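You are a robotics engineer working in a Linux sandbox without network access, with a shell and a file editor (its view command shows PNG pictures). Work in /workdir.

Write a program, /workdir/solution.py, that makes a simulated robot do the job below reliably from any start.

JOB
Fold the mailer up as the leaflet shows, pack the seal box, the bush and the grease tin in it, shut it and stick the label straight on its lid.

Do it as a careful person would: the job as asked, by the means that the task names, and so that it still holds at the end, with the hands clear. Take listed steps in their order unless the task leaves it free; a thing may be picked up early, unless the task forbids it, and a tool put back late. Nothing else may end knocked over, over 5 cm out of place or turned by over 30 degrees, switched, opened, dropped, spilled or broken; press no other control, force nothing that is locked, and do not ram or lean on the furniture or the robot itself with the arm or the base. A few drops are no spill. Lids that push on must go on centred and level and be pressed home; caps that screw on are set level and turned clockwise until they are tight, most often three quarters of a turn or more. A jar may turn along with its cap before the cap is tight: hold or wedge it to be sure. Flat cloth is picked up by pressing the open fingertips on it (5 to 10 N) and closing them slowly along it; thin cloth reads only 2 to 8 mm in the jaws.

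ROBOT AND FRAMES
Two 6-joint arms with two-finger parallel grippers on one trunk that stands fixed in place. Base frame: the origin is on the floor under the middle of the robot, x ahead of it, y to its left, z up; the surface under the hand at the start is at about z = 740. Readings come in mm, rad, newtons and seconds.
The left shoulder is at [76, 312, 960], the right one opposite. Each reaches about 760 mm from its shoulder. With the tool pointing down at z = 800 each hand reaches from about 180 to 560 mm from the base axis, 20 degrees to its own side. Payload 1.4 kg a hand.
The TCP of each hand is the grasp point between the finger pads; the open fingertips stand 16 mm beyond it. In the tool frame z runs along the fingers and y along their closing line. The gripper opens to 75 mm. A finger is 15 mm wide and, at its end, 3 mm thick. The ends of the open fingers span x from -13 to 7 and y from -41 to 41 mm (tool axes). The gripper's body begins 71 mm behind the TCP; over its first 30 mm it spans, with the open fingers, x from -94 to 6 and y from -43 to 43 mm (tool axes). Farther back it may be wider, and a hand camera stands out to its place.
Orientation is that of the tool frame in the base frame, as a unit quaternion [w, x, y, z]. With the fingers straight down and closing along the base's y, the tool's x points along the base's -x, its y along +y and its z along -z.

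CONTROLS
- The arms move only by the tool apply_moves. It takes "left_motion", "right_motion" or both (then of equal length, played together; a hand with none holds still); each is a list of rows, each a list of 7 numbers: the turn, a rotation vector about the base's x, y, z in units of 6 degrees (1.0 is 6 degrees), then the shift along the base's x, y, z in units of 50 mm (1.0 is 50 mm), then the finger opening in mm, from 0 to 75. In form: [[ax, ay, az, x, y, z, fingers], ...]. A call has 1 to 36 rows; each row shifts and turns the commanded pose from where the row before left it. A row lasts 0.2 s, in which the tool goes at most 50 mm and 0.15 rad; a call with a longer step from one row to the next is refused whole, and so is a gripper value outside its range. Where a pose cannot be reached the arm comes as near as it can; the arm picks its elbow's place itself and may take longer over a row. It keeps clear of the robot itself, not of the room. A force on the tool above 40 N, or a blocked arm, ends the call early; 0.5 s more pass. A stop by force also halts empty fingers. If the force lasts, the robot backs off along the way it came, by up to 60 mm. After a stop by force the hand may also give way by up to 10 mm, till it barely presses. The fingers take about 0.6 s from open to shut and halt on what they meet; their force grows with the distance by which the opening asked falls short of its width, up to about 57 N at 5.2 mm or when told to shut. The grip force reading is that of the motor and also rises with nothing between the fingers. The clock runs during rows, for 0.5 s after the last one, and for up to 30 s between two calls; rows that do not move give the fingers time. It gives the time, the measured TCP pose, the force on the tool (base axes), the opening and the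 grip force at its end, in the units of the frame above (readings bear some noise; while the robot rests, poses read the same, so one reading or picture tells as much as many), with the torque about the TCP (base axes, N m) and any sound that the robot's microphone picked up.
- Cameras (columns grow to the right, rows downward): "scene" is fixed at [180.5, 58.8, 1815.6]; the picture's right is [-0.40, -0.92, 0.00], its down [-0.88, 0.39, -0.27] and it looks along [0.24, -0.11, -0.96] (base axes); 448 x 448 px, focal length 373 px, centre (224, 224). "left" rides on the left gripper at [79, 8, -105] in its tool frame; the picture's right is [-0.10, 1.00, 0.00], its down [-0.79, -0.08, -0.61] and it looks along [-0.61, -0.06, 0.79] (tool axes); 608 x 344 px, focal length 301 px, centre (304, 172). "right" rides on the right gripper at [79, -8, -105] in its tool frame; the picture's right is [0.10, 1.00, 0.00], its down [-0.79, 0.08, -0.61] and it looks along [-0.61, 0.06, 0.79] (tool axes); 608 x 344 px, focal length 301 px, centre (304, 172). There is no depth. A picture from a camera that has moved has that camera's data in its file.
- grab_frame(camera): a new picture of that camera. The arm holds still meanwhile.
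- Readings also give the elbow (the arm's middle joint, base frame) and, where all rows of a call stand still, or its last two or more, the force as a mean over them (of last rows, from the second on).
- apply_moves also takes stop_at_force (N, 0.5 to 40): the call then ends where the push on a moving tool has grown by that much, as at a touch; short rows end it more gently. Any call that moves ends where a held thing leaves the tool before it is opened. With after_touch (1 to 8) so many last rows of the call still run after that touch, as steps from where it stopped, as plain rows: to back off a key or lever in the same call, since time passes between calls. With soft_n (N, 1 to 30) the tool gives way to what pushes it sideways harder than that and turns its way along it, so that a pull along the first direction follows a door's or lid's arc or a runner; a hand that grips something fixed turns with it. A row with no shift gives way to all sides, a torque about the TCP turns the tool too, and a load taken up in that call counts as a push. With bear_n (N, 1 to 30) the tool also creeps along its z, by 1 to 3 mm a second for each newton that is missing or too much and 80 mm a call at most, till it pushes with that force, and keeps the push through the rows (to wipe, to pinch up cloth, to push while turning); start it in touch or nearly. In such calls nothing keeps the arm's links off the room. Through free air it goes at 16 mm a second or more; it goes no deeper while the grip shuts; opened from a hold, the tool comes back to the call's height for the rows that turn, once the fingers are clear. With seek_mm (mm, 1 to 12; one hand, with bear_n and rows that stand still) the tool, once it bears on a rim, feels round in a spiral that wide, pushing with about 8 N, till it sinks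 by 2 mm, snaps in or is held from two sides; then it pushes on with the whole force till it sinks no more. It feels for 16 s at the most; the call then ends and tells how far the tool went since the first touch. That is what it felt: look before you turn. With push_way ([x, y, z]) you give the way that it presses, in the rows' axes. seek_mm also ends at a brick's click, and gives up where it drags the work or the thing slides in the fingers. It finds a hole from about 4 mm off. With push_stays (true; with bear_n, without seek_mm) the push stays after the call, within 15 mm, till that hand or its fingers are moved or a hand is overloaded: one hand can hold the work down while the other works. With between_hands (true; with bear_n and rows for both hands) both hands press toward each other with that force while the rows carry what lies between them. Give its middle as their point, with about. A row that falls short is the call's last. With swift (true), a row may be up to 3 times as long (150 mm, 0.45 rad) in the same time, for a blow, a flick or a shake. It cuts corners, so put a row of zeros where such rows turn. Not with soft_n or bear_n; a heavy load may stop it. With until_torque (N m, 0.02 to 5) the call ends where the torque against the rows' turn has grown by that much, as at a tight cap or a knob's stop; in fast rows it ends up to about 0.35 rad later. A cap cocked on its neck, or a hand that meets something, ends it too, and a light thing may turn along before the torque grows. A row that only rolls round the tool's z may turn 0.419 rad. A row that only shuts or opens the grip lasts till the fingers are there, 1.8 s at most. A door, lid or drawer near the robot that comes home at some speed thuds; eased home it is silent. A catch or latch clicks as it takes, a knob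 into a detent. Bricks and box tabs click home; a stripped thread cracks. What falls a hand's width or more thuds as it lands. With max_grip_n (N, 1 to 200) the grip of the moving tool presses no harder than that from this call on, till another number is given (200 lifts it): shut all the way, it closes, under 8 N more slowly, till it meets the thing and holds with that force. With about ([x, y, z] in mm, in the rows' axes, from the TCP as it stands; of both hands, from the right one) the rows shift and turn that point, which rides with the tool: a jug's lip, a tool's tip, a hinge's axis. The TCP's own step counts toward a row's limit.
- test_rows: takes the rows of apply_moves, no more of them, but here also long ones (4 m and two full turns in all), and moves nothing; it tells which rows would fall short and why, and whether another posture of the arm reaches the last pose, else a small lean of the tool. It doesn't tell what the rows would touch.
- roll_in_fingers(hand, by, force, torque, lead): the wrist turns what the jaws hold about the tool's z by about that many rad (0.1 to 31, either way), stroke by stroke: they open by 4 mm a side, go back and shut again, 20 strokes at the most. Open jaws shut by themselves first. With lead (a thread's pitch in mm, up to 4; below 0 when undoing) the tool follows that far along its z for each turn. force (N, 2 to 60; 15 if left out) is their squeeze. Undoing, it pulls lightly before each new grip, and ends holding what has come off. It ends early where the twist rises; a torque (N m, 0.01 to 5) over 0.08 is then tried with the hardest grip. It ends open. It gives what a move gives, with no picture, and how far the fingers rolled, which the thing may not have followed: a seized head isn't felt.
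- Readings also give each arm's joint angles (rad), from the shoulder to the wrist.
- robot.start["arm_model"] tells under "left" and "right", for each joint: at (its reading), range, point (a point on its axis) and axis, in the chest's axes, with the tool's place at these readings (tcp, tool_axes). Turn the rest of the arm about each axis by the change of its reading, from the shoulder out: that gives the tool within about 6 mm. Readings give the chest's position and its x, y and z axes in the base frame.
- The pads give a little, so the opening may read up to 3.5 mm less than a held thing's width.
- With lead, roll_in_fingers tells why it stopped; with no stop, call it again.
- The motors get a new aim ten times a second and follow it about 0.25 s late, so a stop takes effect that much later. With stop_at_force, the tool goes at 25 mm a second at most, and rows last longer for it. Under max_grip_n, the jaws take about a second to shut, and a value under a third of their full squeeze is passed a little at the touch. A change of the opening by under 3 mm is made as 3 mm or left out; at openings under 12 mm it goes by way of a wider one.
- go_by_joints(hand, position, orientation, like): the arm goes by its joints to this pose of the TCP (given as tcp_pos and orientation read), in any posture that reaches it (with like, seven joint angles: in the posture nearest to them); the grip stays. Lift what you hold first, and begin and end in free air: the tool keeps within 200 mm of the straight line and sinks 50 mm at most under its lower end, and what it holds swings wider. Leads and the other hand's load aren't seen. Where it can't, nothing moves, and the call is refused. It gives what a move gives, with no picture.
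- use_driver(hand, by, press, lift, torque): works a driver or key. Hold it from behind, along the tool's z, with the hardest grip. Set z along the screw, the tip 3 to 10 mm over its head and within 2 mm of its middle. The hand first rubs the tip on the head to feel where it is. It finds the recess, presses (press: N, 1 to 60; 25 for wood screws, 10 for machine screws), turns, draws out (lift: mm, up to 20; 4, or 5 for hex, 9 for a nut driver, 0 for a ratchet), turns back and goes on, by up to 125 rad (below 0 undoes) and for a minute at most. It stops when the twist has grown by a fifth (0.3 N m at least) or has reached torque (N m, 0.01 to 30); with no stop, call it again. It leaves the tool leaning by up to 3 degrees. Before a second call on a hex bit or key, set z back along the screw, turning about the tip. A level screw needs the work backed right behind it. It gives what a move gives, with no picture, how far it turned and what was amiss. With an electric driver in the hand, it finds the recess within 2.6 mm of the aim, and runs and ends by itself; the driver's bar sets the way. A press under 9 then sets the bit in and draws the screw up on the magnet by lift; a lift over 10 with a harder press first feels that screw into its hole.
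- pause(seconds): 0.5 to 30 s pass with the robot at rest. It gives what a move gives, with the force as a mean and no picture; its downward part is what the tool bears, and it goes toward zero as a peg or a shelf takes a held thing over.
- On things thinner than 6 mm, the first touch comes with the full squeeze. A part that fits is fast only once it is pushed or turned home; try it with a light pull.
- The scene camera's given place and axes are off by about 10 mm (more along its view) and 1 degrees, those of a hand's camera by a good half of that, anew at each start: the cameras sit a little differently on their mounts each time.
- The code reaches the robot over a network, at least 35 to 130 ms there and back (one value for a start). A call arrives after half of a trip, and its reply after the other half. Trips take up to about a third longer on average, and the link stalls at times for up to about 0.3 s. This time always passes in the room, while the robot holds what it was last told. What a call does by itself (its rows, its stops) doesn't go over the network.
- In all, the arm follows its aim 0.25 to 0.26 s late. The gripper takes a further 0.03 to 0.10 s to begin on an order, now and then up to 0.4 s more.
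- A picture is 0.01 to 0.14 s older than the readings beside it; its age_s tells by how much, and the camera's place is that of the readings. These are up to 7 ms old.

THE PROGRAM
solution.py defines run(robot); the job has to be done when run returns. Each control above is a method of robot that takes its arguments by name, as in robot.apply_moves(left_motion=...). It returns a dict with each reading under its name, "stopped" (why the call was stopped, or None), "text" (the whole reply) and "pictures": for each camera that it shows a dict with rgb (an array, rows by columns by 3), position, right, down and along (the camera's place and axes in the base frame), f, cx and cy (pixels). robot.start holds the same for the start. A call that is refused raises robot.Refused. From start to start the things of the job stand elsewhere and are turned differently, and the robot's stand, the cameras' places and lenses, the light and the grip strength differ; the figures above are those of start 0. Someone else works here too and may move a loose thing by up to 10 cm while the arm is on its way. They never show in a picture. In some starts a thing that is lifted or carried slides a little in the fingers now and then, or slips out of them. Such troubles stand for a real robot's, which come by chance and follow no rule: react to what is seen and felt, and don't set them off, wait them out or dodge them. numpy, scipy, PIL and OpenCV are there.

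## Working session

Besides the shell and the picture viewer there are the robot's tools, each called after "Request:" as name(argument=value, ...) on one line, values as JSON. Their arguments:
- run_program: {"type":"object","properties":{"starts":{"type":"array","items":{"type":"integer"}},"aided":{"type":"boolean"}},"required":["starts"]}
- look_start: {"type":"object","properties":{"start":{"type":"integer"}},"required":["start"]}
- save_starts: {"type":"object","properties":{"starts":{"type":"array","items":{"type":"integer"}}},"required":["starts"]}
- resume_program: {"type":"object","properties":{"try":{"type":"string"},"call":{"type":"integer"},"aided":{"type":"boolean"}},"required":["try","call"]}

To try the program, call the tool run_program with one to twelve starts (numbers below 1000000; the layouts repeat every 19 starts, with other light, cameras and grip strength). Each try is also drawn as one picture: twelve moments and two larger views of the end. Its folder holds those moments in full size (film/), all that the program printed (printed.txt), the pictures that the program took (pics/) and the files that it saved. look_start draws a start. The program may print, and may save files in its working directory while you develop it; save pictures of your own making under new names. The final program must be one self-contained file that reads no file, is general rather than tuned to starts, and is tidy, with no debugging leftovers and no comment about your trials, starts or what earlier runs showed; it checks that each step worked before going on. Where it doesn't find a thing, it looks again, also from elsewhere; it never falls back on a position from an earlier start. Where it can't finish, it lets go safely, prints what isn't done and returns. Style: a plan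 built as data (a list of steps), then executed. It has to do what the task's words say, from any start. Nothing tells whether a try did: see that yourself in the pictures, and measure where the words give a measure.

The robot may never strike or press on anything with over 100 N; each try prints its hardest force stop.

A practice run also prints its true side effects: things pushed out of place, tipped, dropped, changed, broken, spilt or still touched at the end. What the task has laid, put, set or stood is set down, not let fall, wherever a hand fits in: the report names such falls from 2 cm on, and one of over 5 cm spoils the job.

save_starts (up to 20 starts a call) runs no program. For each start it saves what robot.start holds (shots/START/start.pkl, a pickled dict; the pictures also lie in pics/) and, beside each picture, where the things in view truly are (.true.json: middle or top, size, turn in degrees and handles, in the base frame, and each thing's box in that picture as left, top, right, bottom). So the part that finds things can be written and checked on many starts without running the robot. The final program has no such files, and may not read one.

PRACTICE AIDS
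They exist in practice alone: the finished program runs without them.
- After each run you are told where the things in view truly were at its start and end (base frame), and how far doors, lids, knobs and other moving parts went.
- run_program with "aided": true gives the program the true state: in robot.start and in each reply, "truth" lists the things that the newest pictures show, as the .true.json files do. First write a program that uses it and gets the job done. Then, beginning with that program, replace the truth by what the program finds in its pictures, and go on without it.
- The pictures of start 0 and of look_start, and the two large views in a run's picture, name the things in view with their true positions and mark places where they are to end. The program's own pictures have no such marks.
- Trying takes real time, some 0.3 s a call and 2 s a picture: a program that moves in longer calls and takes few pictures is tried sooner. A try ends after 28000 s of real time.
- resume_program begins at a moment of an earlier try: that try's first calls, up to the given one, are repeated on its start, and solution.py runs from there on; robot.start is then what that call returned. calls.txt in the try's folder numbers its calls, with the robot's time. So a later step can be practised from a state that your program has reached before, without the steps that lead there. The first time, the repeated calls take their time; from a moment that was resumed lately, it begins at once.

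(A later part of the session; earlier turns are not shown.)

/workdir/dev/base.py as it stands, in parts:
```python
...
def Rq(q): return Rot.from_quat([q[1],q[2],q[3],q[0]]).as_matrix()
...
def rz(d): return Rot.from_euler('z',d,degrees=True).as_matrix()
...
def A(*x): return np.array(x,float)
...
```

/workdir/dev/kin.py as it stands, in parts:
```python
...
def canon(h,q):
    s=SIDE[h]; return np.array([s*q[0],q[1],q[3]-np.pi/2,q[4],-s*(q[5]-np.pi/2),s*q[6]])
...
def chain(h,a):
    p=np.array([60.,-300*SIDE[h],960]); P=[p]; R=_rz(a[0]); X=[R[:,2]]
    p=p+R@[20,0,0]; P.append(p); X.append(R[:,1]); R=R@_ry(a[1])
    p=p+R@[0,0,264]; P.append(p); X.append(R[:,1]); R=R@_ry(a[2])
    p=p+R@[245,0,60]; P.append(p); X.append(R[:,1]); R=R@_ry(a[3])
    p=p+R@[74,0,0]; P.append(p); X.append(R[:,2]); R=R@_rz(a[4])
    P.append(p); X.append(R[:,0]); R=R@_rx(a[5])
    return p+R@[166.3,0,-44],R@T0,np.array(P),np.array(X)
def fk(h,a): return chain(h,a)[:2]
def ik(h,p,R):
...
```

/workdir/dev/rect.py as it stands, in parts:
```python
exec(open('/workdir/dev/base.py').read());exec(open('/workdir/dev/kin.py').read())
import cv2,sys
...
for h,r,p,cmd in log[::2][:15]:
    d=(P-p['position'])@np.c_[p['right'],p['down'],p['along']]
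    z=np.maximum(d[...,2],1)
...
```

View /workdir/tmp/a.png

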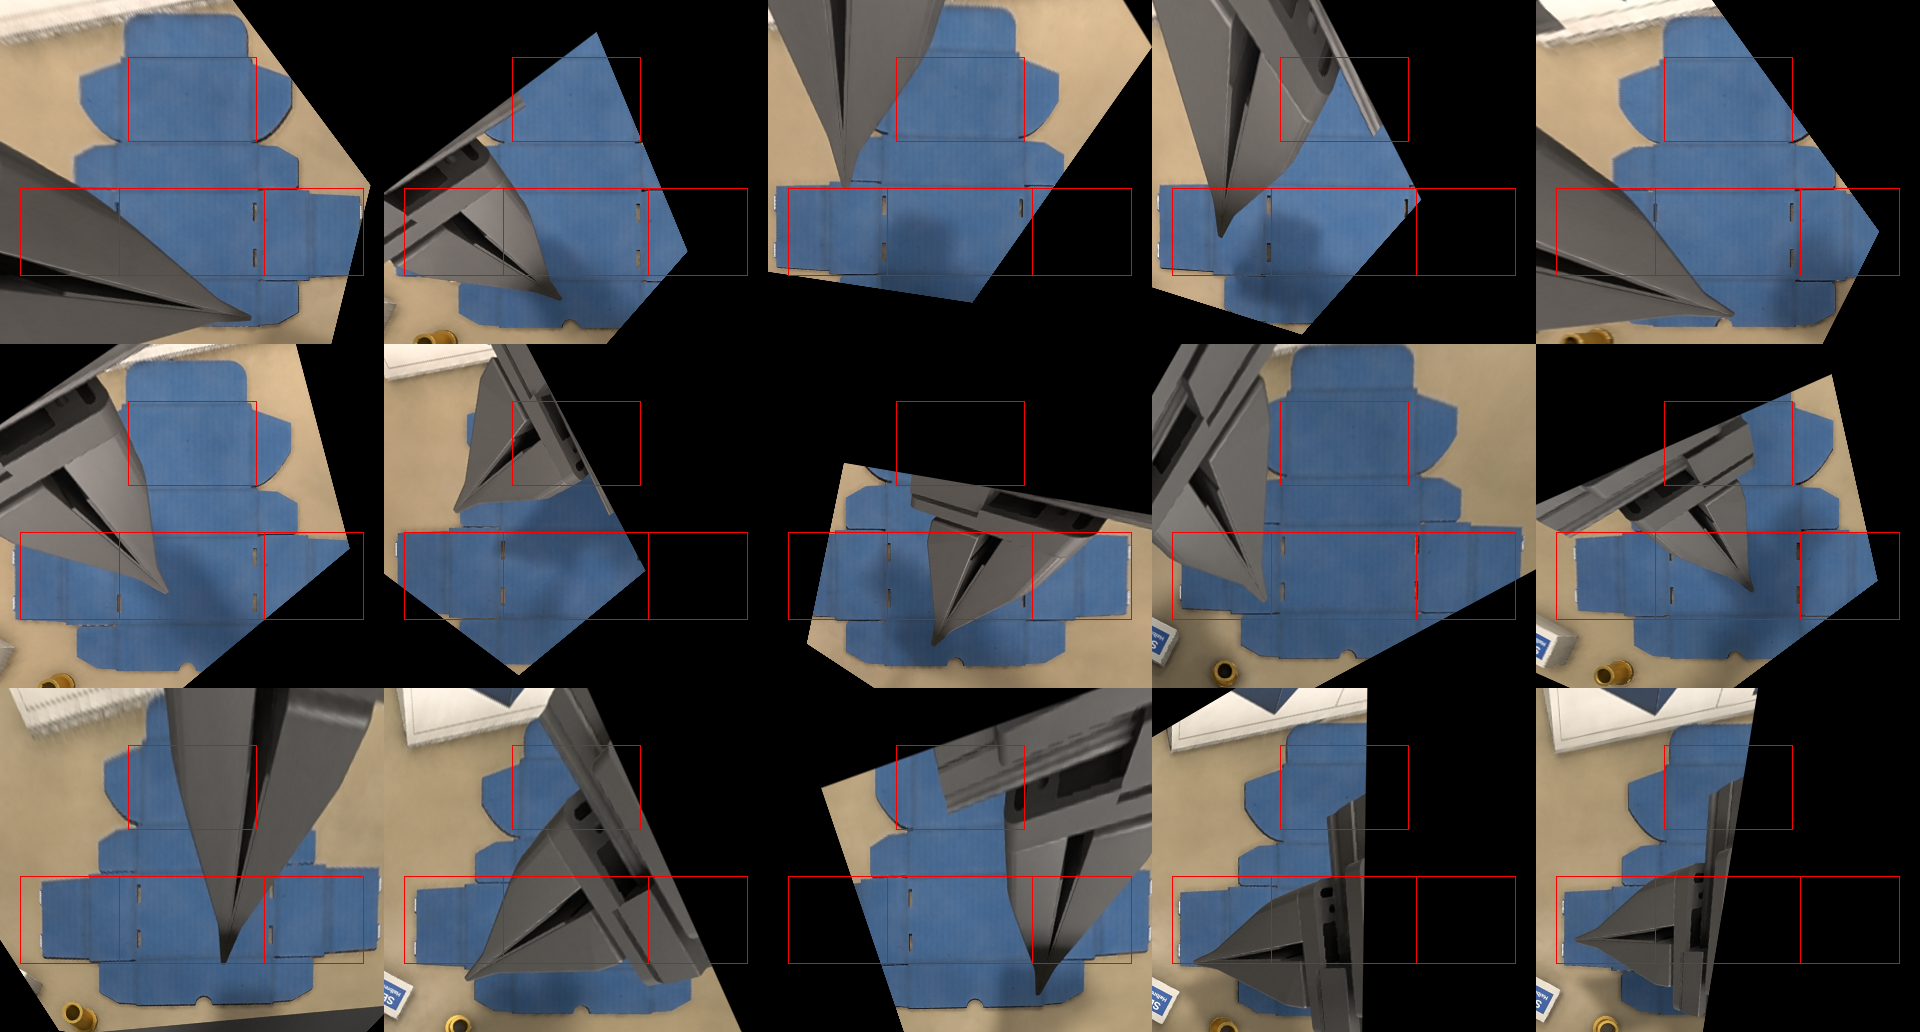

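```bash
cd /workdir; cat > dev/rect2.py <<'EOF'
exec(open('/workdir/dev/base.py').read());exec(open('/workdir/dev/kin.py').read())
import cv2,sys
from PIL import Image
m,sc,log=pickle.load(open('runs/004_start18/log.pkl','rb'))
c=np.array(m['centre']);M=rz(m['yaw'])
S=3
u,v=np.meshgrid(np.arange(-240,240,1/S),np.arange(290,-140,-1/S))
P=c+np.stack([u,v,0*u+1.5],-1)@M.T
h,r,p,cmd=log[0]
d=(P-p['position'])@np.c_[p['right'],p['down'],p['along']]
z=np.maximum(d[...,2],1)
im=cv2.remap(p['rgb'],(d[...,0]/z*p['f']+p['cx']-.5).astype('f4'),(d[...,1]/z*p['f']+p['cy']-.5).astype('f4'),cv2.INTER_CUBIC)
for x in range(-240,240,20):
    cv2.putText(im,str(x),((x+240)*S,12),0,0.35,(255,0,0))
    for y in range(-140,290,20): cv2.circle(im,((x+240)*S,(290-y)*S),1,(255,0,0),-1); cv2.putText(im,str(y),(0,(290-y)*S),0,0.35,(255,0,0))
Image.fromarray(im).save('tmp/a.png')
EOF
python3 dev/rect2.py
```

```text
(no output)
```

View /workdir/tmp/a.png

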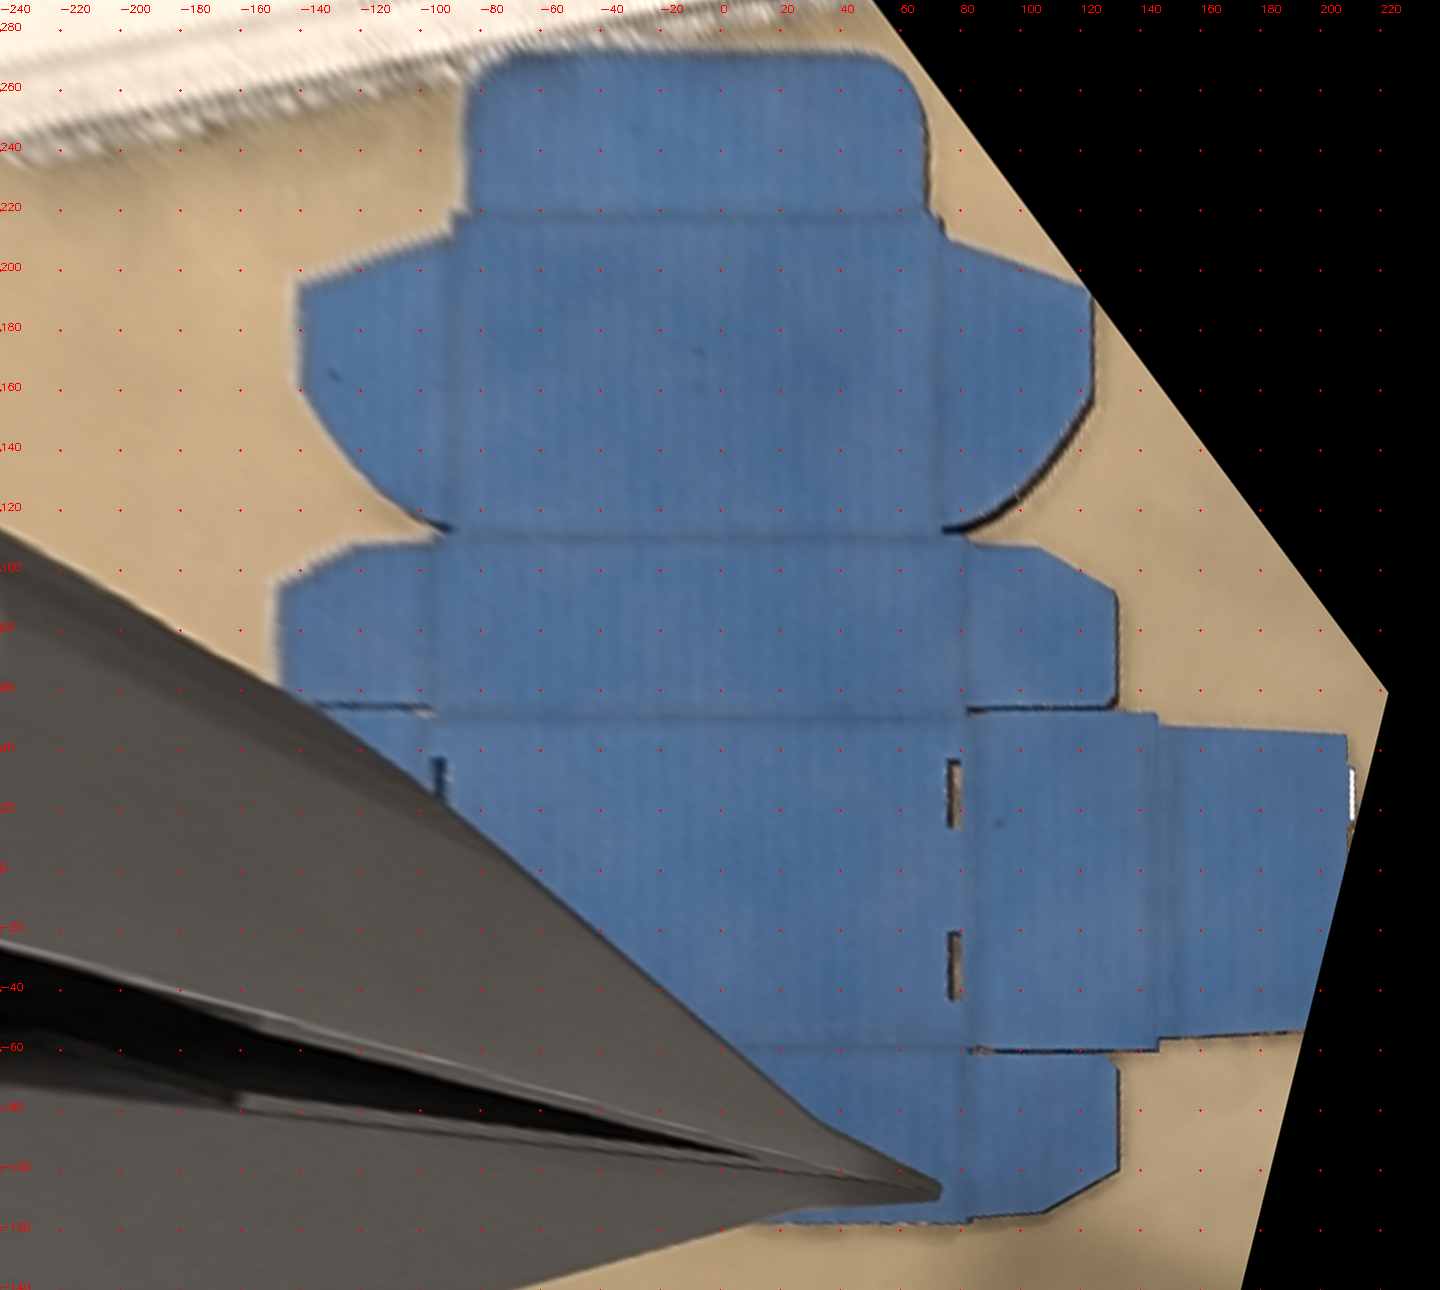

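```bash
cd /workdir; cat > dev/ba.py <<'EOF'
exec(open('/workdir/dev/base.py').read());exec(open('/workdir/dev/kin.py').read())
import cv2,sys
from PIL import Image
from scipy.optimize import least_squares
from scipy.ndimage import map_coordinates
ZT=2.6
H=np.array([(11,-112.5),(87.3,-112.5),(87.4,-111),(111,-109.5),(136,-95.5),(136,-61),(137,-55.3),(150,-55.3),(150.1,-51.5),(212,-48.5),(212,48.5),(150.1,51.5),(150,55.3),(137,55.3),(136,61),(136,95.5),(111,109.5),(92,111),(92,117),(100,122),(110,131),(120,143),(129,158),(129,194),(80,211),(80,218.5),(75.5,219),(75.5,250),(74,258),(69.5,265),(63,269.5),(55,271),(0,271)],float)
def segs(H):
    S=[]
    for i in range(len(H)-1):
        if np.linalg.norm(H[i+1]-H[i])>7.5: S.append(i)
    return S
def samples(H,step=3):
    I=[];T=[];G=[]
    for i in segs(H):
        L=np.linalg.norm(H[i+1]-H[i])
        for t in np.arange(2.5,L-2.4,step)/L:
            p=H[i]+(H[i+1]-H[i])*t
            if p[0]>205 and 13<abs(p[1])<42 : continue
            for g in(1,-1): I.append(i);T.append(t);G.append(g)
    return np.array(I),np.array(T),np.array(G)
def pts(H,I,T,G):
    d=H[I+1]-H[I];p=H[I]+d*T[:,None];n=np.c_[d[:,1],-d[:,0]]/np.linalg.norm(d,axis=1)[:,None]
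    p=p*np.c_[G,0*G+1];n=n*np.c_[G,0*G+1]
    return np.c_[p,0*T+ZT],np.c_[n,0*T]
def proj(P,c,R,f=300.8):
    d=(P-c)@R; z=np.maximum(d[:,2],1); return np.c_[d[:,0]/z*f+303.5,d[:,1]/z*f+171.5]
def blue(rgb):
    x=rgb.astype('f4'); tan=(x[...,0]>x[...,2]*1.15)&(x[...,0]>80)
    k=np.median(x[...,2][tan]/x[...,0][tan]) if tan.sum()>500 else .7
    return x[...,2]-k*x[...,0], x
fm=np.zeros((344,608),'u1'); cv2.fillPoly(fm,[np.array([(296,132),(312,132),(345,190),(405,260),(420,300),(480,310),(480,344),(130,344),(130,310),(190,300),(205,255),(268,190)])],1)
def measure(b,x,P,N,c,R,w):
    uv=proj(P,c,R);t=proj(P+np.cross([0,0,1],N),c,R)-uv; n=np.c_[t[:,1],-t[:,0]];n/=np.linalg.norm(n,axis=1)[:,None]+1e-9
    n*=np.sign(((proj(P+N,c,R)-uv)*n).sum(1))[:,None]
    s=np.arange(-w-4,w+4.01,.5);Q=uv[:,None]+n[:,None]*s[None,:,None]
    g=map_coordinates(b,[Q[...,1],Q[...,0]],order=1,cval=np.nan)
    g[map_coordinates(fm,[Q[...,1],Q[...,0]],order=0)>0]=np.nan
    D=np.nan_to_num(g[:,:-12]-g[:,12:]);k=np.argmax(D[:,2:-2]-np.abs(s[8:-8])*.3,1)+8;r=np.arange(len(P))
    hi=(g[r,k-6]+g[r,k-7]+g[r,k-8])/3;lo=(g[r,k+6]+g[r,k+7]+g[r,k+8])/3
    W=g[r[:,None],k[:,None]+np.arange(-6,7)]
    e=s[k]-3.25+.5*np.clip((W-lo[:,None])/(hi-lo+1e-6)[:,None],-.3,1.3).sum(1)
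    ok=np.isfinite(e)&(hi-lo>35)&(np.abs(lo)<.3*hi)&(((P-c)@R)[:,2]>30)
    return ok,uv+n*np.nan_to_num(e)[:,None],n
def fit(b,x,P,N,c,R,ws=(30,20,10,5,3,3)):
    c0,R0=c,R;y=np.zeros(6)
    for w in ws:
        ok,q,n=measure(b,x,P,N,c,R,w)
        if ok.sum()<20: return None
        f=lambda y:np.r_[((proj(P[ok],c0+y[:3],Rot.from_rotvec(y[3:]/200).as_matrix()@R0)-q[ok])*n[ok]).sum(1),y*.02*w/3]
        s=least_squares(f,y,loss='cauchy',f_scale=w/5);y=s.x
        c,R=c0+y[:3],Rot.from_rotvec(y[3:]/200).as_matrix()@R0
    res=f(y)[:-6];cov=np.linalg.inv(s.jac.T@s.jac)
    return dict(c=c,R=R,ok=ok,q=q,n=n,res=res,cov=cov)
if __name__=='__main__':
  V=[]
  for run in('runs/004_start0','runs/004_start18'):
    m,sc,log=pickle.load(open(run+'/log.pkl','rb'));C=np.array([*m['centre'][:2],740]);M=rz(m['yaw'])
    for h,r,p,cmd in log:
        b,x=blue(p['rgb']);V.append(dict(run=run,h=h,r=r,p=p,b=b,x=x,C=C,M=M,cmd=cmd,c=M.T@(p['position']-C),R=M.T@np.c_[p['right'],p['down'],p['along']]))
  for it in range(4):
    I,T,G=samples(H);P,N=pts(H,I,T,G);E=[]
    for v in V:
        o=fit(v['b'],v['x'],P,N,v['c'],v['R'],(30,20,10,5,3,3) if it==0 else (5,3,3));v['o']=o
        if o is None: continue
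        v['c'],v['R']=o['c'],o['R']
        if np.median(np.abs(o['res']))<.6:
            d=np.c_[(o['q']-[303.5,171.5])/300.8,np.ones(len(P))]@o['R'].T;X=o['c']+d*((ZT-o['c'][2])/d[:,2])[:,None]
            e=((X-P)*N).sum(1);E.append(np.where(o['ok'],e,np.nan))
    print(len(E),np.round([np.median(np.abs(v['o']['res'])) if v['o'] else -1 for v in V],2).tolist())
    e=np.nanmedian(E,0);g=np.isfinite(e);X=P+N*np.nan_to_num(e)[:,None]
    def f(y):
        p,n=pts(H+y.reshape(-1,2),I,T,G);return np.r_[((X-p)*n).sum(1)[g],y*.3]
    H=H+least_squares(f,np.zeros(H.size),loss='soft_l1',f_scale=.3).x.reshape(-1,2);H[-1,0]=0
  print(H.round(1).tolist())
  S=3;u,w=np.meshgrid(np.arange(-230,230,1/S),np.arange(280,-125,-1/S));Q=np.c_[u.ravel(),w.ravel(),0*u.ravel()+ZT];acc=0;ws=0
  for v in V:
    if v['o'] is None or np.median(np.abs(v['o']['res']))>.35: continue
    uv=proj(Q,v['c'],v['R']).reshape(*u.shape,2).astype('f4');im=cv2.remap(v['x'],uv[...,0],uv[...,1],cv2.INTER_CUBIC)
    k=cv2.remap(1-fm,uv[...,0],uv[...,1],cv2.INTER_NEAREST)*((v['c'][2]/np.linalg.norm(Q-v['c'],axis=1)**2*200)**6).reshape(u.shape)
    acc=acc+im*k[...,None];ws=ws+k
  im=np.clip(acc/(ws[...,None]+1e-12),0,255).astype('u1');np.save('tmp/mosaic.npy',im)
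  Image.fromarray(im).save('tmp/a.png')
  pickle.dump((H,[{k:x for k,x in v.items() if k not in('b','x')} for v in V]),open('tmp/ba.pkl','wb'))
EOF
python3 -W ignore dev/ba.py
```

```text
64 [0.19, 0.14, 0.2, 0.15, 0.12, 0.18, 0.21, 0.17, 0.13, 0.2, 0.17, 0.21, 0.19, 0.23, 0.24, 0.15, 0.2, 0.15, 0.14, 0.21, 0.21, 0.19, 0.19, 0.23, 0.13, 0.16, 0.12, 0.16, 0.2, 0.19, 0.21, 0.25, 0.21, 0.14, 0.11, 0.16, 0.16, 0.21, 0.08, 0.16, 0.24, 0.15, 0.16, 0.22, 0.12, 0.18, 0.16, 0.13, 0.16, 0.18, 0.13, 0.14, 0.17, 0.19, 0.18, 0.32, 0.25, 0.2, 0.23, 0.22, 0.19, 0.22, 0.2, 0.25]
64 [0.15, 0.08, 0.08, 0.11, 0.08, 0.09, 0.12, 0.14, 0.07, 0.11, 0.07, 0.07, 0.15, 0.13, 0.18, 0.07, 0.07, 0.06, 0.08, 0.09, 0.07, 0.09, 0.08, 0.14, 0.06, 0.1, 0.08, 0.14, 0.09, 0.08, 0.17, 0.05, 0.16, 0.08, 0.05, 0.11, 0.06, 0.16, 0.08, 0.07, 0.12, 0.05, 0.07, 0.14, 0.06, 0.12, 0.11, 0.06, 0.08, 0.11, 0.09, 0.08, 0.11, 0.1, 0.14, 0.16, 0.13, 0.07, 0.11, 0.12, 0.09, 0.11, 0.06, 0.15]
64 [0.14, 0.08, 0.05, 0.1, 0.08, 0.08, 0.12, 0.11, 0.06, 0.1, 0.06, 0.07, 0.1, 0.1, 0.17, 0.07, 0.06, 0.04, 0.07, 0.07, 0.06, 0.07, 0.06, 0.1, 0.07, 0.09, 0.08, 0.13, 0.08, 0.07, 0.17, 0.05, 0.14, 0.08, 0.05, 0.1, 0.05, 0.12, 0.07, 0.05, 0.12, 0.05, 0.05, 0.1, 0.11, 0.1, 0.09, 0.06, 0.08, 0.11, 0.07, 0.09, 0.11, 0.09, 0.13, 0.11, 0.13, 0.07, 0.08, 0.1, 0.09, 0.09, 0.06, 0.13]
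64 [0.12, 0.08, 0.05, 0.09, 0.08, 0.07, 0.11, 0.1, 0.06, 0.09, 0.06, 0.06, 0.08, 0.1, 0.15, 0.07, 0.06, 0.05, 0.07, 0.07, 0.06, 0.07, 0.06, 0.1, 0.06, 0.09, 0.08, 0.12, 0.08, 0.06, 0.17, 0.05, 0.13, 0.07, 0.04, 0.1, 0.05, 0.11, 0.09, 0.05, 0.12, 0.05, 0.05, 0.08, 0.09, 0.09, 0.08, 0.06, 0.09, 0.11, 0.06, 0.08, 0.11, 0.09, 0.12, 0.09, 0.13, 0.07, 0.08, 0.09, 0.09, 0.07, 0.06, 0.12]
[[11.0, -112.5], [87.3, -112.5], [87.4, -110.6], [111.4, -108.9], [136.3, -94.8], [136.4, -61.0], [137.0, -55.4], [150.0, -55.5], [150.1, -51.5], [212.3, -48.3], [212.5, 48.1], [150.1, 51.1], [150.0, 55.1], [137.0, 55.3], [136.7, 61.0], [136.9, 94.8], [112.0, 109.2], [89.0, 110.4], [86.8, 116.7], [98.5, 122.0], [109.0, 131.3], [119.0, 143.8], [129.1, 159.8], [129.2, 193.8], [80.0, 211.1], [80.0, 218.5], [74.8, 219.0], [74.8, 249.4], [72.8, 257.6], [68.5, 264.1], [62.5, 268.7], [54.1, 270.9], [0.0, 270.8]]
```

View /workdir/tmp/a.png

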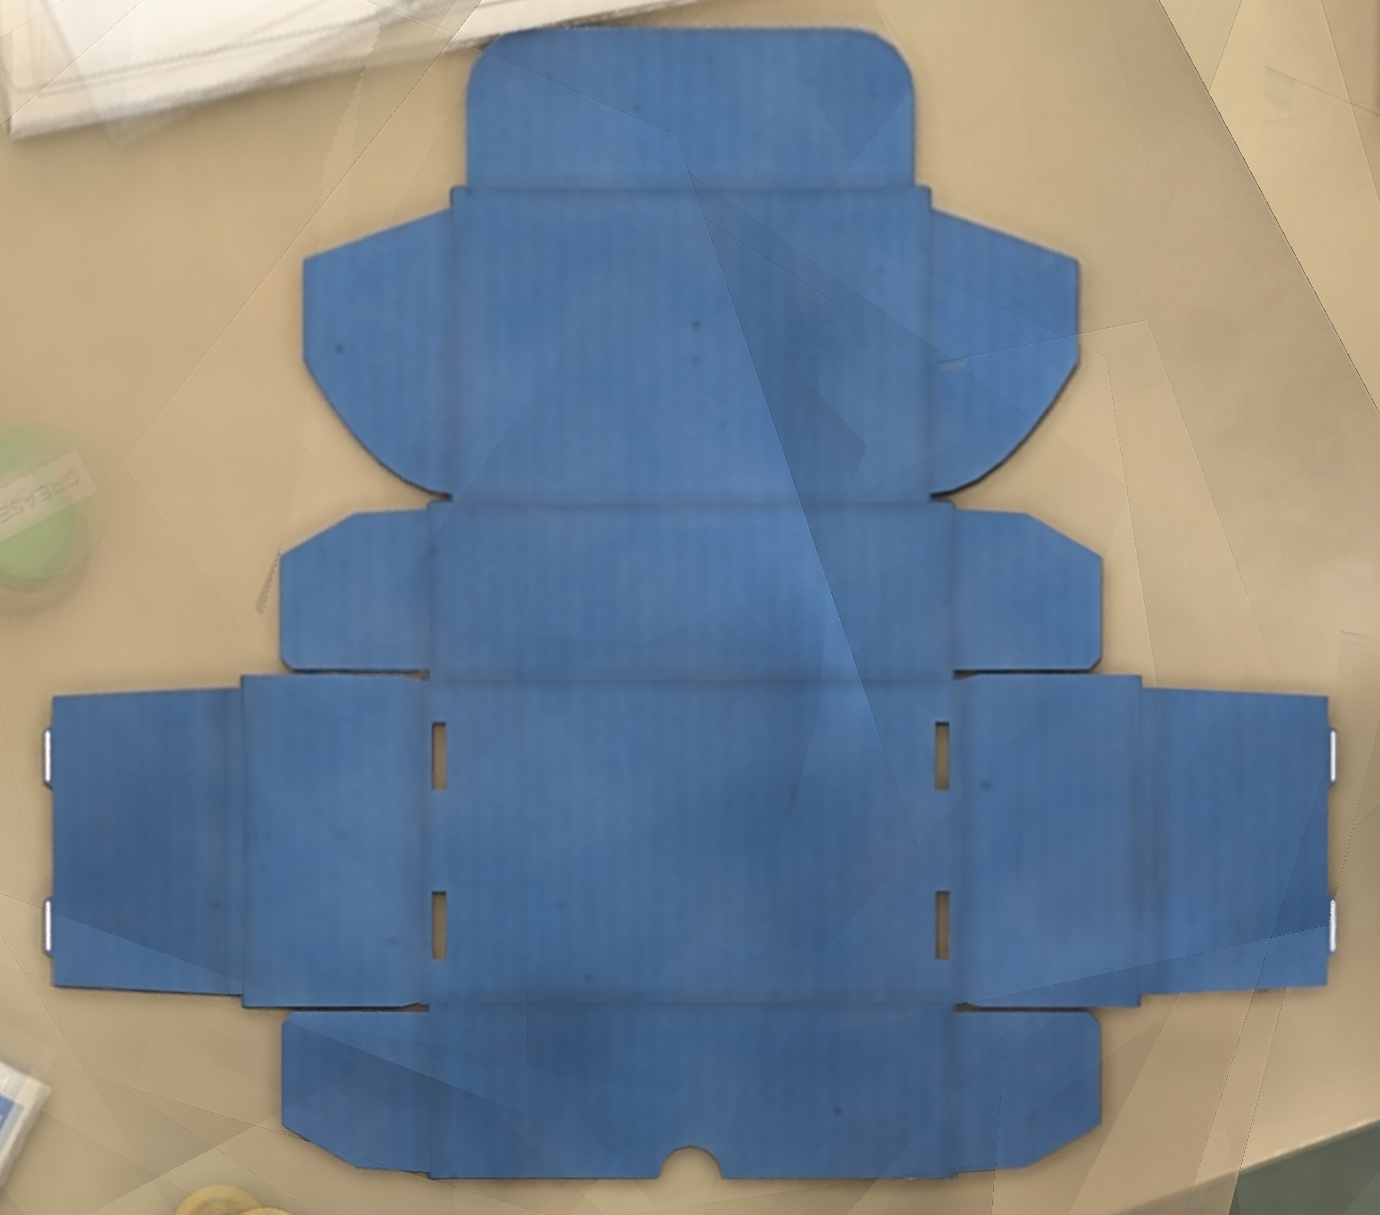

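```bash
cd /workdir; cat > dev/err.py <<'EOF'
exec(open('/workdir/dev/base.py').read());exec(open('/workdir/dev/kin.py').read())
from scipy.optimize import least_squares
np.set_printoptions(precision=2)
H,V=pickle.load(open('tmp/ba.pkl','rb'))
rv=lambda x:Rot.from_rotvec(x).as_matrix()
def grav(h,a):
    p,R,P,X=chain(h,a); ms=[(1.5,(P[1]+P[2])/2,1),(1.0,(P[2]+P[3])/2,2),(.45,(P[3]+P[4])/2,3),(.4,P[4]+R[:,2]*20,4),(.7,P[4]+R[:,2]*75,5)]
    return np.array([sum(np.cross(c-P[j],[0,0,-9.81e-3*m])@X[j] for m,c,k in ms if k>=j) for j in range(6)])
for run in('runs/004_start0','runs/004_start18'):
  for h in('right','left'):
    W=[v for v in V if v['run']==run and v['h']==h]
    for v in W:
        v['a']=canon(h,v['r'][h+'_joint angles']);p,R=np.array(v['r'][h+'_tcp_pos']),Rq(v['r'][h+'_orientation']);v['a']=ik(h,p,R)[0]
        v['mc']=R.T@(v['p']['position']-p);v['mR']=R.T@np.c_[v['p']['right'],v['p']['down'],v['p']['along']];v['g']=grav(h,v['a'])
        v['lag']=v['a']-ik(h,*v['cmd'])[0]
        v['L']=np.linalg.cholesky(np.linalg.inv(v['o']['cov']*.3**2+np.diag([.3]*3+[.3]*3)**2)).T
    def model(y,v,use):
        a=v['a']+np.radians(y[:6]*use[0]+y[6:12]*v['g']*use[1]+y[12:18]*np.sign(v['lag'])*use[2]+use[3]*(y[30:36]*np.sin(v['a'])+y[36:42]*np.cos(v['a'])))
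        p,R=fk(h,a);c=p+R@(v['mc']+y[18:21]);Rc=R@v['mR']@rv(np.radians(y[21:24]))
        M=rv(np.radians(y[24:27]))@v['M'];return M.T@(c-v['C']-y[27:30]),M.T@Rc
    def res(y,use,raw=False):
        o=[]
        for v in W:
            c,R=model(y,v,use);e=np.r_[c-v['c'],Rot.from_matrix(R@v['R'].T).as_rotvec()*200]
            if raw: t=A(0,0,0)+v['mR'].T@(A(0,0,16)-v['mc']);o.append(np.r_[(c+R@t)-(v['c']+v['R']@t),np.degrees(e[3:]/200)])
            else: o.append(v['L']@e)
        return np.array(o) if raw else np.r_[np.concatenate(o),y/np.r_[[3]*6,[1]*6,[1]*6,[4]*3,[.7]*3,.01,.01,.4,.5,.5,.5,[2]*12]]
    print(run,h);e=res(np.zeros(42),(0,0,0,0),True);print('raw mean',e.mean(0),'sd',e.std(0))
    for use in[(1,0,0,0),(1,1,0,0),(1,1,1,0),(1,1,0,1)]:
        y=least_squares(res,np.zeros(42),args=(use,)).x;e=res(y,use,True);print(use,'sd',e.std(0),'chi',np.mean(res(y,use)**2).round(2));print('   off',y[:6],'g',y[6:12],'b',y[12:18],'cam',y[18:24],y[26:30])
EOF
python3 dev/err.py
```

```text
runs/004_start0 right
raw mean [ 2.75  0.46  6.03 -2.25 -0.12 -0.88] sd [1.44 1.8  3.07 0.29 0.29 0.41]
(1, 0, 0, 0) sd [1.59 0.85 0.8  0.24 0.17 0.18] chi 5.13
   off [ 1.07 -0.11  0.37 -1.48 -1.8  -0.72] g [ 0.  0.  0. -0. -0.  0.] b [-0.  0.  0.  0.  0. -0.] cam [-2.68  0.48  2.74  0.05  0.05 -0.19] [1.04 1.84 1.48 0.26]
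(1, 1, 0, 0) sd [0.96 0.7  0.64 0.14 0.12 0.16] chi 2.8
   off [ 1.09 -1.23 -0.14 -1.43 -1.83 -0.66] g [-0.    0.07  0.18  0.78  0.45  0.  ] b [ 0. -0. -0.  0.  0. -0.] cam [-2.67  0.41  3.65  0.21 -0.02 -0.07] [0.93 0.97 0.66 0.46]
(1, 1, 1, 0) sd [0.91 0.69 0.64 0.12 0.11 0.14] chi 2.43
   off [ 1.08 -1.06 -0.3  -1.41 -1.81 -0.66] g [-0.    0.06  0.19  0.75  0.57 -0.  ] b [ 0.04 -0.01  0.01  0.05 -0.04  0.12] cam [-2.53  0.24  3.44  0.19 -0.01 -0.1 ] [0.95 1.08 0.76 0.57]
(1, 1, 0, 1) sd [0.43 0.55 0.5  0.12 0.11 0.1 ] chi 1.31
   off [ 1.69 -1.05  0.73 -2.75 -1.26 -0.9 ] g [ 0.   -0.19  0.25  0.1   0.26  0.  ] b [-0. -0.  0. -0. -0. -0.] cam [-1.92  0.52  1.36  0.15 -0.02 -0.07] [1.01 0.74 0.41 0.38]
runs/004_start0 left
raw mean [-4.62  7.14 -6.82 -3.59  1.13  3.33] sd [6.24 4.41 3.   0.98 0.81 0.19]
(1, 0, 0, 0) sd [1.05 0.75 1.21 0.21 0.17 0.18] chi 5.04
   off [-0.99 -0.58  1.97 -4.71 -0.46  3.48] g [ 0. -0.  0. -0. -0. -0.] b [-0. -0.  0.  0. -0.  0.] cam [ 9.89  3.7  -9.23 -0.16 -0.12  0.03] [-1.08  3.38 -3.37 -2.28]
(1, 1, 0, 0) sd [0.97 0.74 0.97 0.15 0.18 0.17] chi 4.01
   off [-0.96 -1.93  2.91 -4.07 -0.48  3.48] g [-0.    0.09 -0.23  0.81  0.51  0.  ] b [-0. -0.  0. -0.  0. -0.] cam [ 9.7   3.62 -7.   -0.13 -0.09  0.02] [-1.01  3.12 -3.1  -0.84]
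(1, 1, 1, 0) sd [0.94 0.8  0.96 0.14 0.17 0.17] chi 3.83
   off [-0.98 -1.76  3.1  -4.05 -0.5   3.52] g [-0.    0.08 -0.29  0.64  0.51 -0.  ] b [ 0.04 -0.03  0.01  0.07  0.03  0.08] cam [ 9.84  3.77 -7.41 -0.15 -0.06  0.03] [-1.02  3.17 -3.15 -0.57]
(1, 1, 0, 1) sd [0.6  0.59 1.05 0.16 0.19 0.15] chi 3.33
   off [-2.68 -1.07  2.84 -5.25 -0.43  3.54] g [ 0.   -0.16 -0.08  0.7   0.06  0.  ] b [-0.  0. -0.  0. -0.  0.] cam [ 9.88  3.66 -7.95 -0.15 -0.1   0.05] [-1.06  2.96 -2.9  -0.33]
runs/004_start18 right
raw mean [-5.92 -1.98  2.79  0.24  0.18 -0.06] sd [2.35 4.49 1.85 0.15 0.46 0.25]
(1, 0, 0, 0) sd [1.11 1.15 0.96 0.18 0.23 0.21] chi 4.45
   off [-0.48 -0.06  0.56 -0.04  0.41 -0.86] g [-0. -0.  0. -0.  0. -0.] b [-0. -0. -0. -0. -0.  0.] cam [-0.28 -5.28 -0.47 -0.16 -0.31 -0.13] [ 0.2  -1.16 -1.12  1.5 ]
(1, 1, 0, 0) sd [0.94 0.85 0.93 0.16 0.1  0.21] chi 3.03
   off [-0.53  0.07 -0.61  0.14  0.39 -0.9 ] g [-0.   -0.02  0.22  0.64 -0.04  0.  ] b [-0. -0. -0. -0.  0. -0.] cam [-0.59 -4.83  1.6  -0.16 -0.32 -0.09] [ 0.15 -0.71 -0.7   0.54]
(1, 1, 1, 0) sd [0.86 0.82 0.84 0.17 0.11 0.18] chi 2.68
   off [-0.56 -0.16 -1.2   0.16  0.43 -0.93] g [-0.    0.01  0.33  0.64  0.07 -0.  ] b [ 0.04  0.06 -0.02  0.02 -0.07  0.1 ] cam [-0.56 -4.77  1.64 -0.16 -0.32 -0.11] [ 0.15 -0.56 -0.55  0.41]
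(1, 1, 0, 1) sd [0.72 0.68 0.79 0.13 0.12 0.19] chi 2.03
   off [ 0.29  0.63 -2.3   0.6   0.73 -0.69] g [ 0.   -0.27  0.49  0.04 -0.23 -0.  ] b [-0. -0.  0. -0.  0. -0.] cam [-0.39 -4.31  0.72 -0.15 -0.32 -0.04] [ 0.1  -0.42 -0.42  0.58]
runs/004_start18 left
raw mean [ 7.15  4.27 -8.03  0.57 -1.05 -0.3 ] sd [5.43 5.52 2.74 0.7  0.44 0.26]
(1, 0, 0, 0) sd [1.32 0.99 0.95 0.16 0.22 0.26] chi 5.08
   off [ 0.19  0.28 -0.32  0.7   0.12 -0.17] g [ 0.  0.  0.  0. -0. -0.] b [-0. -0. -0.  0. -0.  0.] cam [ 7.28  4.76 -9.15  0.45  0.84  0.18] [ 0.36 -0.41  0.31  0.73]
(1, 1, 0, 0) sd [1.16 0.71 0.92 0.12 0.15 0.25] chi 3.85
   off [ 0.22 -0.03 -1.64  0.92  0.16 -0.1 ] g [0.   0.02 0.26 1.07 0.48 0.  ] b [-0. -0. -0.  0. -0. -0.] cam [ 7.27  4.49 -7.73  0.49  0.76  0.17] [ 0.32 -0.38  0.29  0.55]
(1, 1, 1, 0) sd [1.13 0.68 0.85 0.12 0.15 0.2 ] chi 3.36
   off [ 0.19 -0.02 -1.55  1.03  0.16 -0.19] g [ 0.    0.02  0.21  0.94  0.38 -0.  ] b [ 0.04 -0.   -0.08 -0.02  0.01  0.15] cam [ 7.29  4.62 -7.69  0.46  0.76  0.17] [ 0.36 -0.28  0.18  0.57]
(1, 1, 0, 1) sd [0.84 0.68 0.88 0.11 0.14 0.17] chi 2.69
   off [ 0.67  0.33 -1.14 -0.49 -0.77 -0.39] g [ 0.   -0.22  0.28  0.82 -0.02 -0.  ] b [ 0.  0.  0. -0. -0. -0.] cam [ 8.05  4.5  -9.39  0.46  0.73  0.18] [ 0.36 -0.59  0.49  0.5 ]
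```

```bash
cd /workdir; cat > dev/err2.py <<'EOF'
exec(open('/workdir/dev/ba.py').read().split("if __name__")[0])
np.set_printoptions(precision=3)
H,V=pickle.load(open('tmp/ba.pkl','rb'))
rv=lambda x:Rot.from_rotvec(x).as_matrix()
I,T,G=samples(H);P,N=pts(H,I,T,G)
def pj(P,c,R,k):
    d=(P-c)@R;x=d[:,:2]/d[:,2:];r2=(x*x).sum(1)[:,None]
    return x*(1+k[1]*r2)*300.8*(1+k[0])+[303.5+k[2],171.5+k[3]]
for run in('runs/004_start0','runs/004_start18'):
  for h in('right','left'):
    W=[v for v in V if v['run']==run and v['h']==h]
    for v in W:
        b,x=blue(v['p']['rgb']);v['m']=measure(b,x,P,N,v['c'],v['R'],3)
    def res(y):
        o=[]
        for i,v in enumerate(W):
            ok,q,n=v['m'];z=y[4+6*i:10+6*i]
            o.append(((pj(P[ok],v['c']+z[:3],rv(z[3:]/200)@v['R'],y[:4])-q[ok])*n[ok]).sum(1))
        return np.concatenate(o)
    s=least_squares(res,np.zeros(4+6*len(W)),loss='cauchy',f_scale=.3,x_scale='jac');print(run,h,s.x[:4],np.median(abs(res(0*s.x))),np.median(abs(s.fun)))
EOF
python3 -W ignore dev/err2.py
```

```text
runs/004_start0 right [-0.005 -0.001  0.167 -1.044] 0.0818607805339777 0.07336507841861405
runs/004_start0 left [-0.004 -0.002  0.421 -0.246] 0.07585060580152973 0.07267463762493702
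runs/004_start18 right [-0.002 -0.001 -0.663  0.353] 0.07824635485111914 0.07151545012299716
runs/004_start18 left [-0.006 -0.001  0.222  0.457] 0.09339022601717015 0.0742230810320931
```

```bash
cd /workdir; cat > dev/tips.py <<'EOF'
exec(open('/workdir/dev/base.py').read())
import cv2
from PIL import Image
rows=[]
for h in('left','right'):
  for i in (0,18,1,2,3,4):
    s=pickle.load(open(f'shots/{i}/start.pkl','rb'));p=s['pictures'][h];R=Rq(s[h+'_orientation']);t=np.array(s[h+'_tcp_pos'])
    im=cv2.resize(p['rgb'][100:200,170:440],None,fx=2.2,fy=2.2,interpolation=cv2.INTER_CUBIC)
    for y in(-41,-37.5,37.5,41):
      for x in(-13,0,7):
        d=(t+R@A(x,y,16)-p['position'])@np.c_[p['right'],p['down'],p['along']];u=d[:2]/d[2]*300.8+[304,172]
        cv2.circle(im,(int((u[0]-170)*2.2),int((u[1]-100)*2.2)),1,(255,0,0),-1)
    rows.append(im)
Image.fromarray(np.vstack([np.hstack(rows[i:i+3]) for i in(0,3,6,9)])).save('tmp/a.png')
EOF
python3 dev/tips.py
```

```text
(no output)
```

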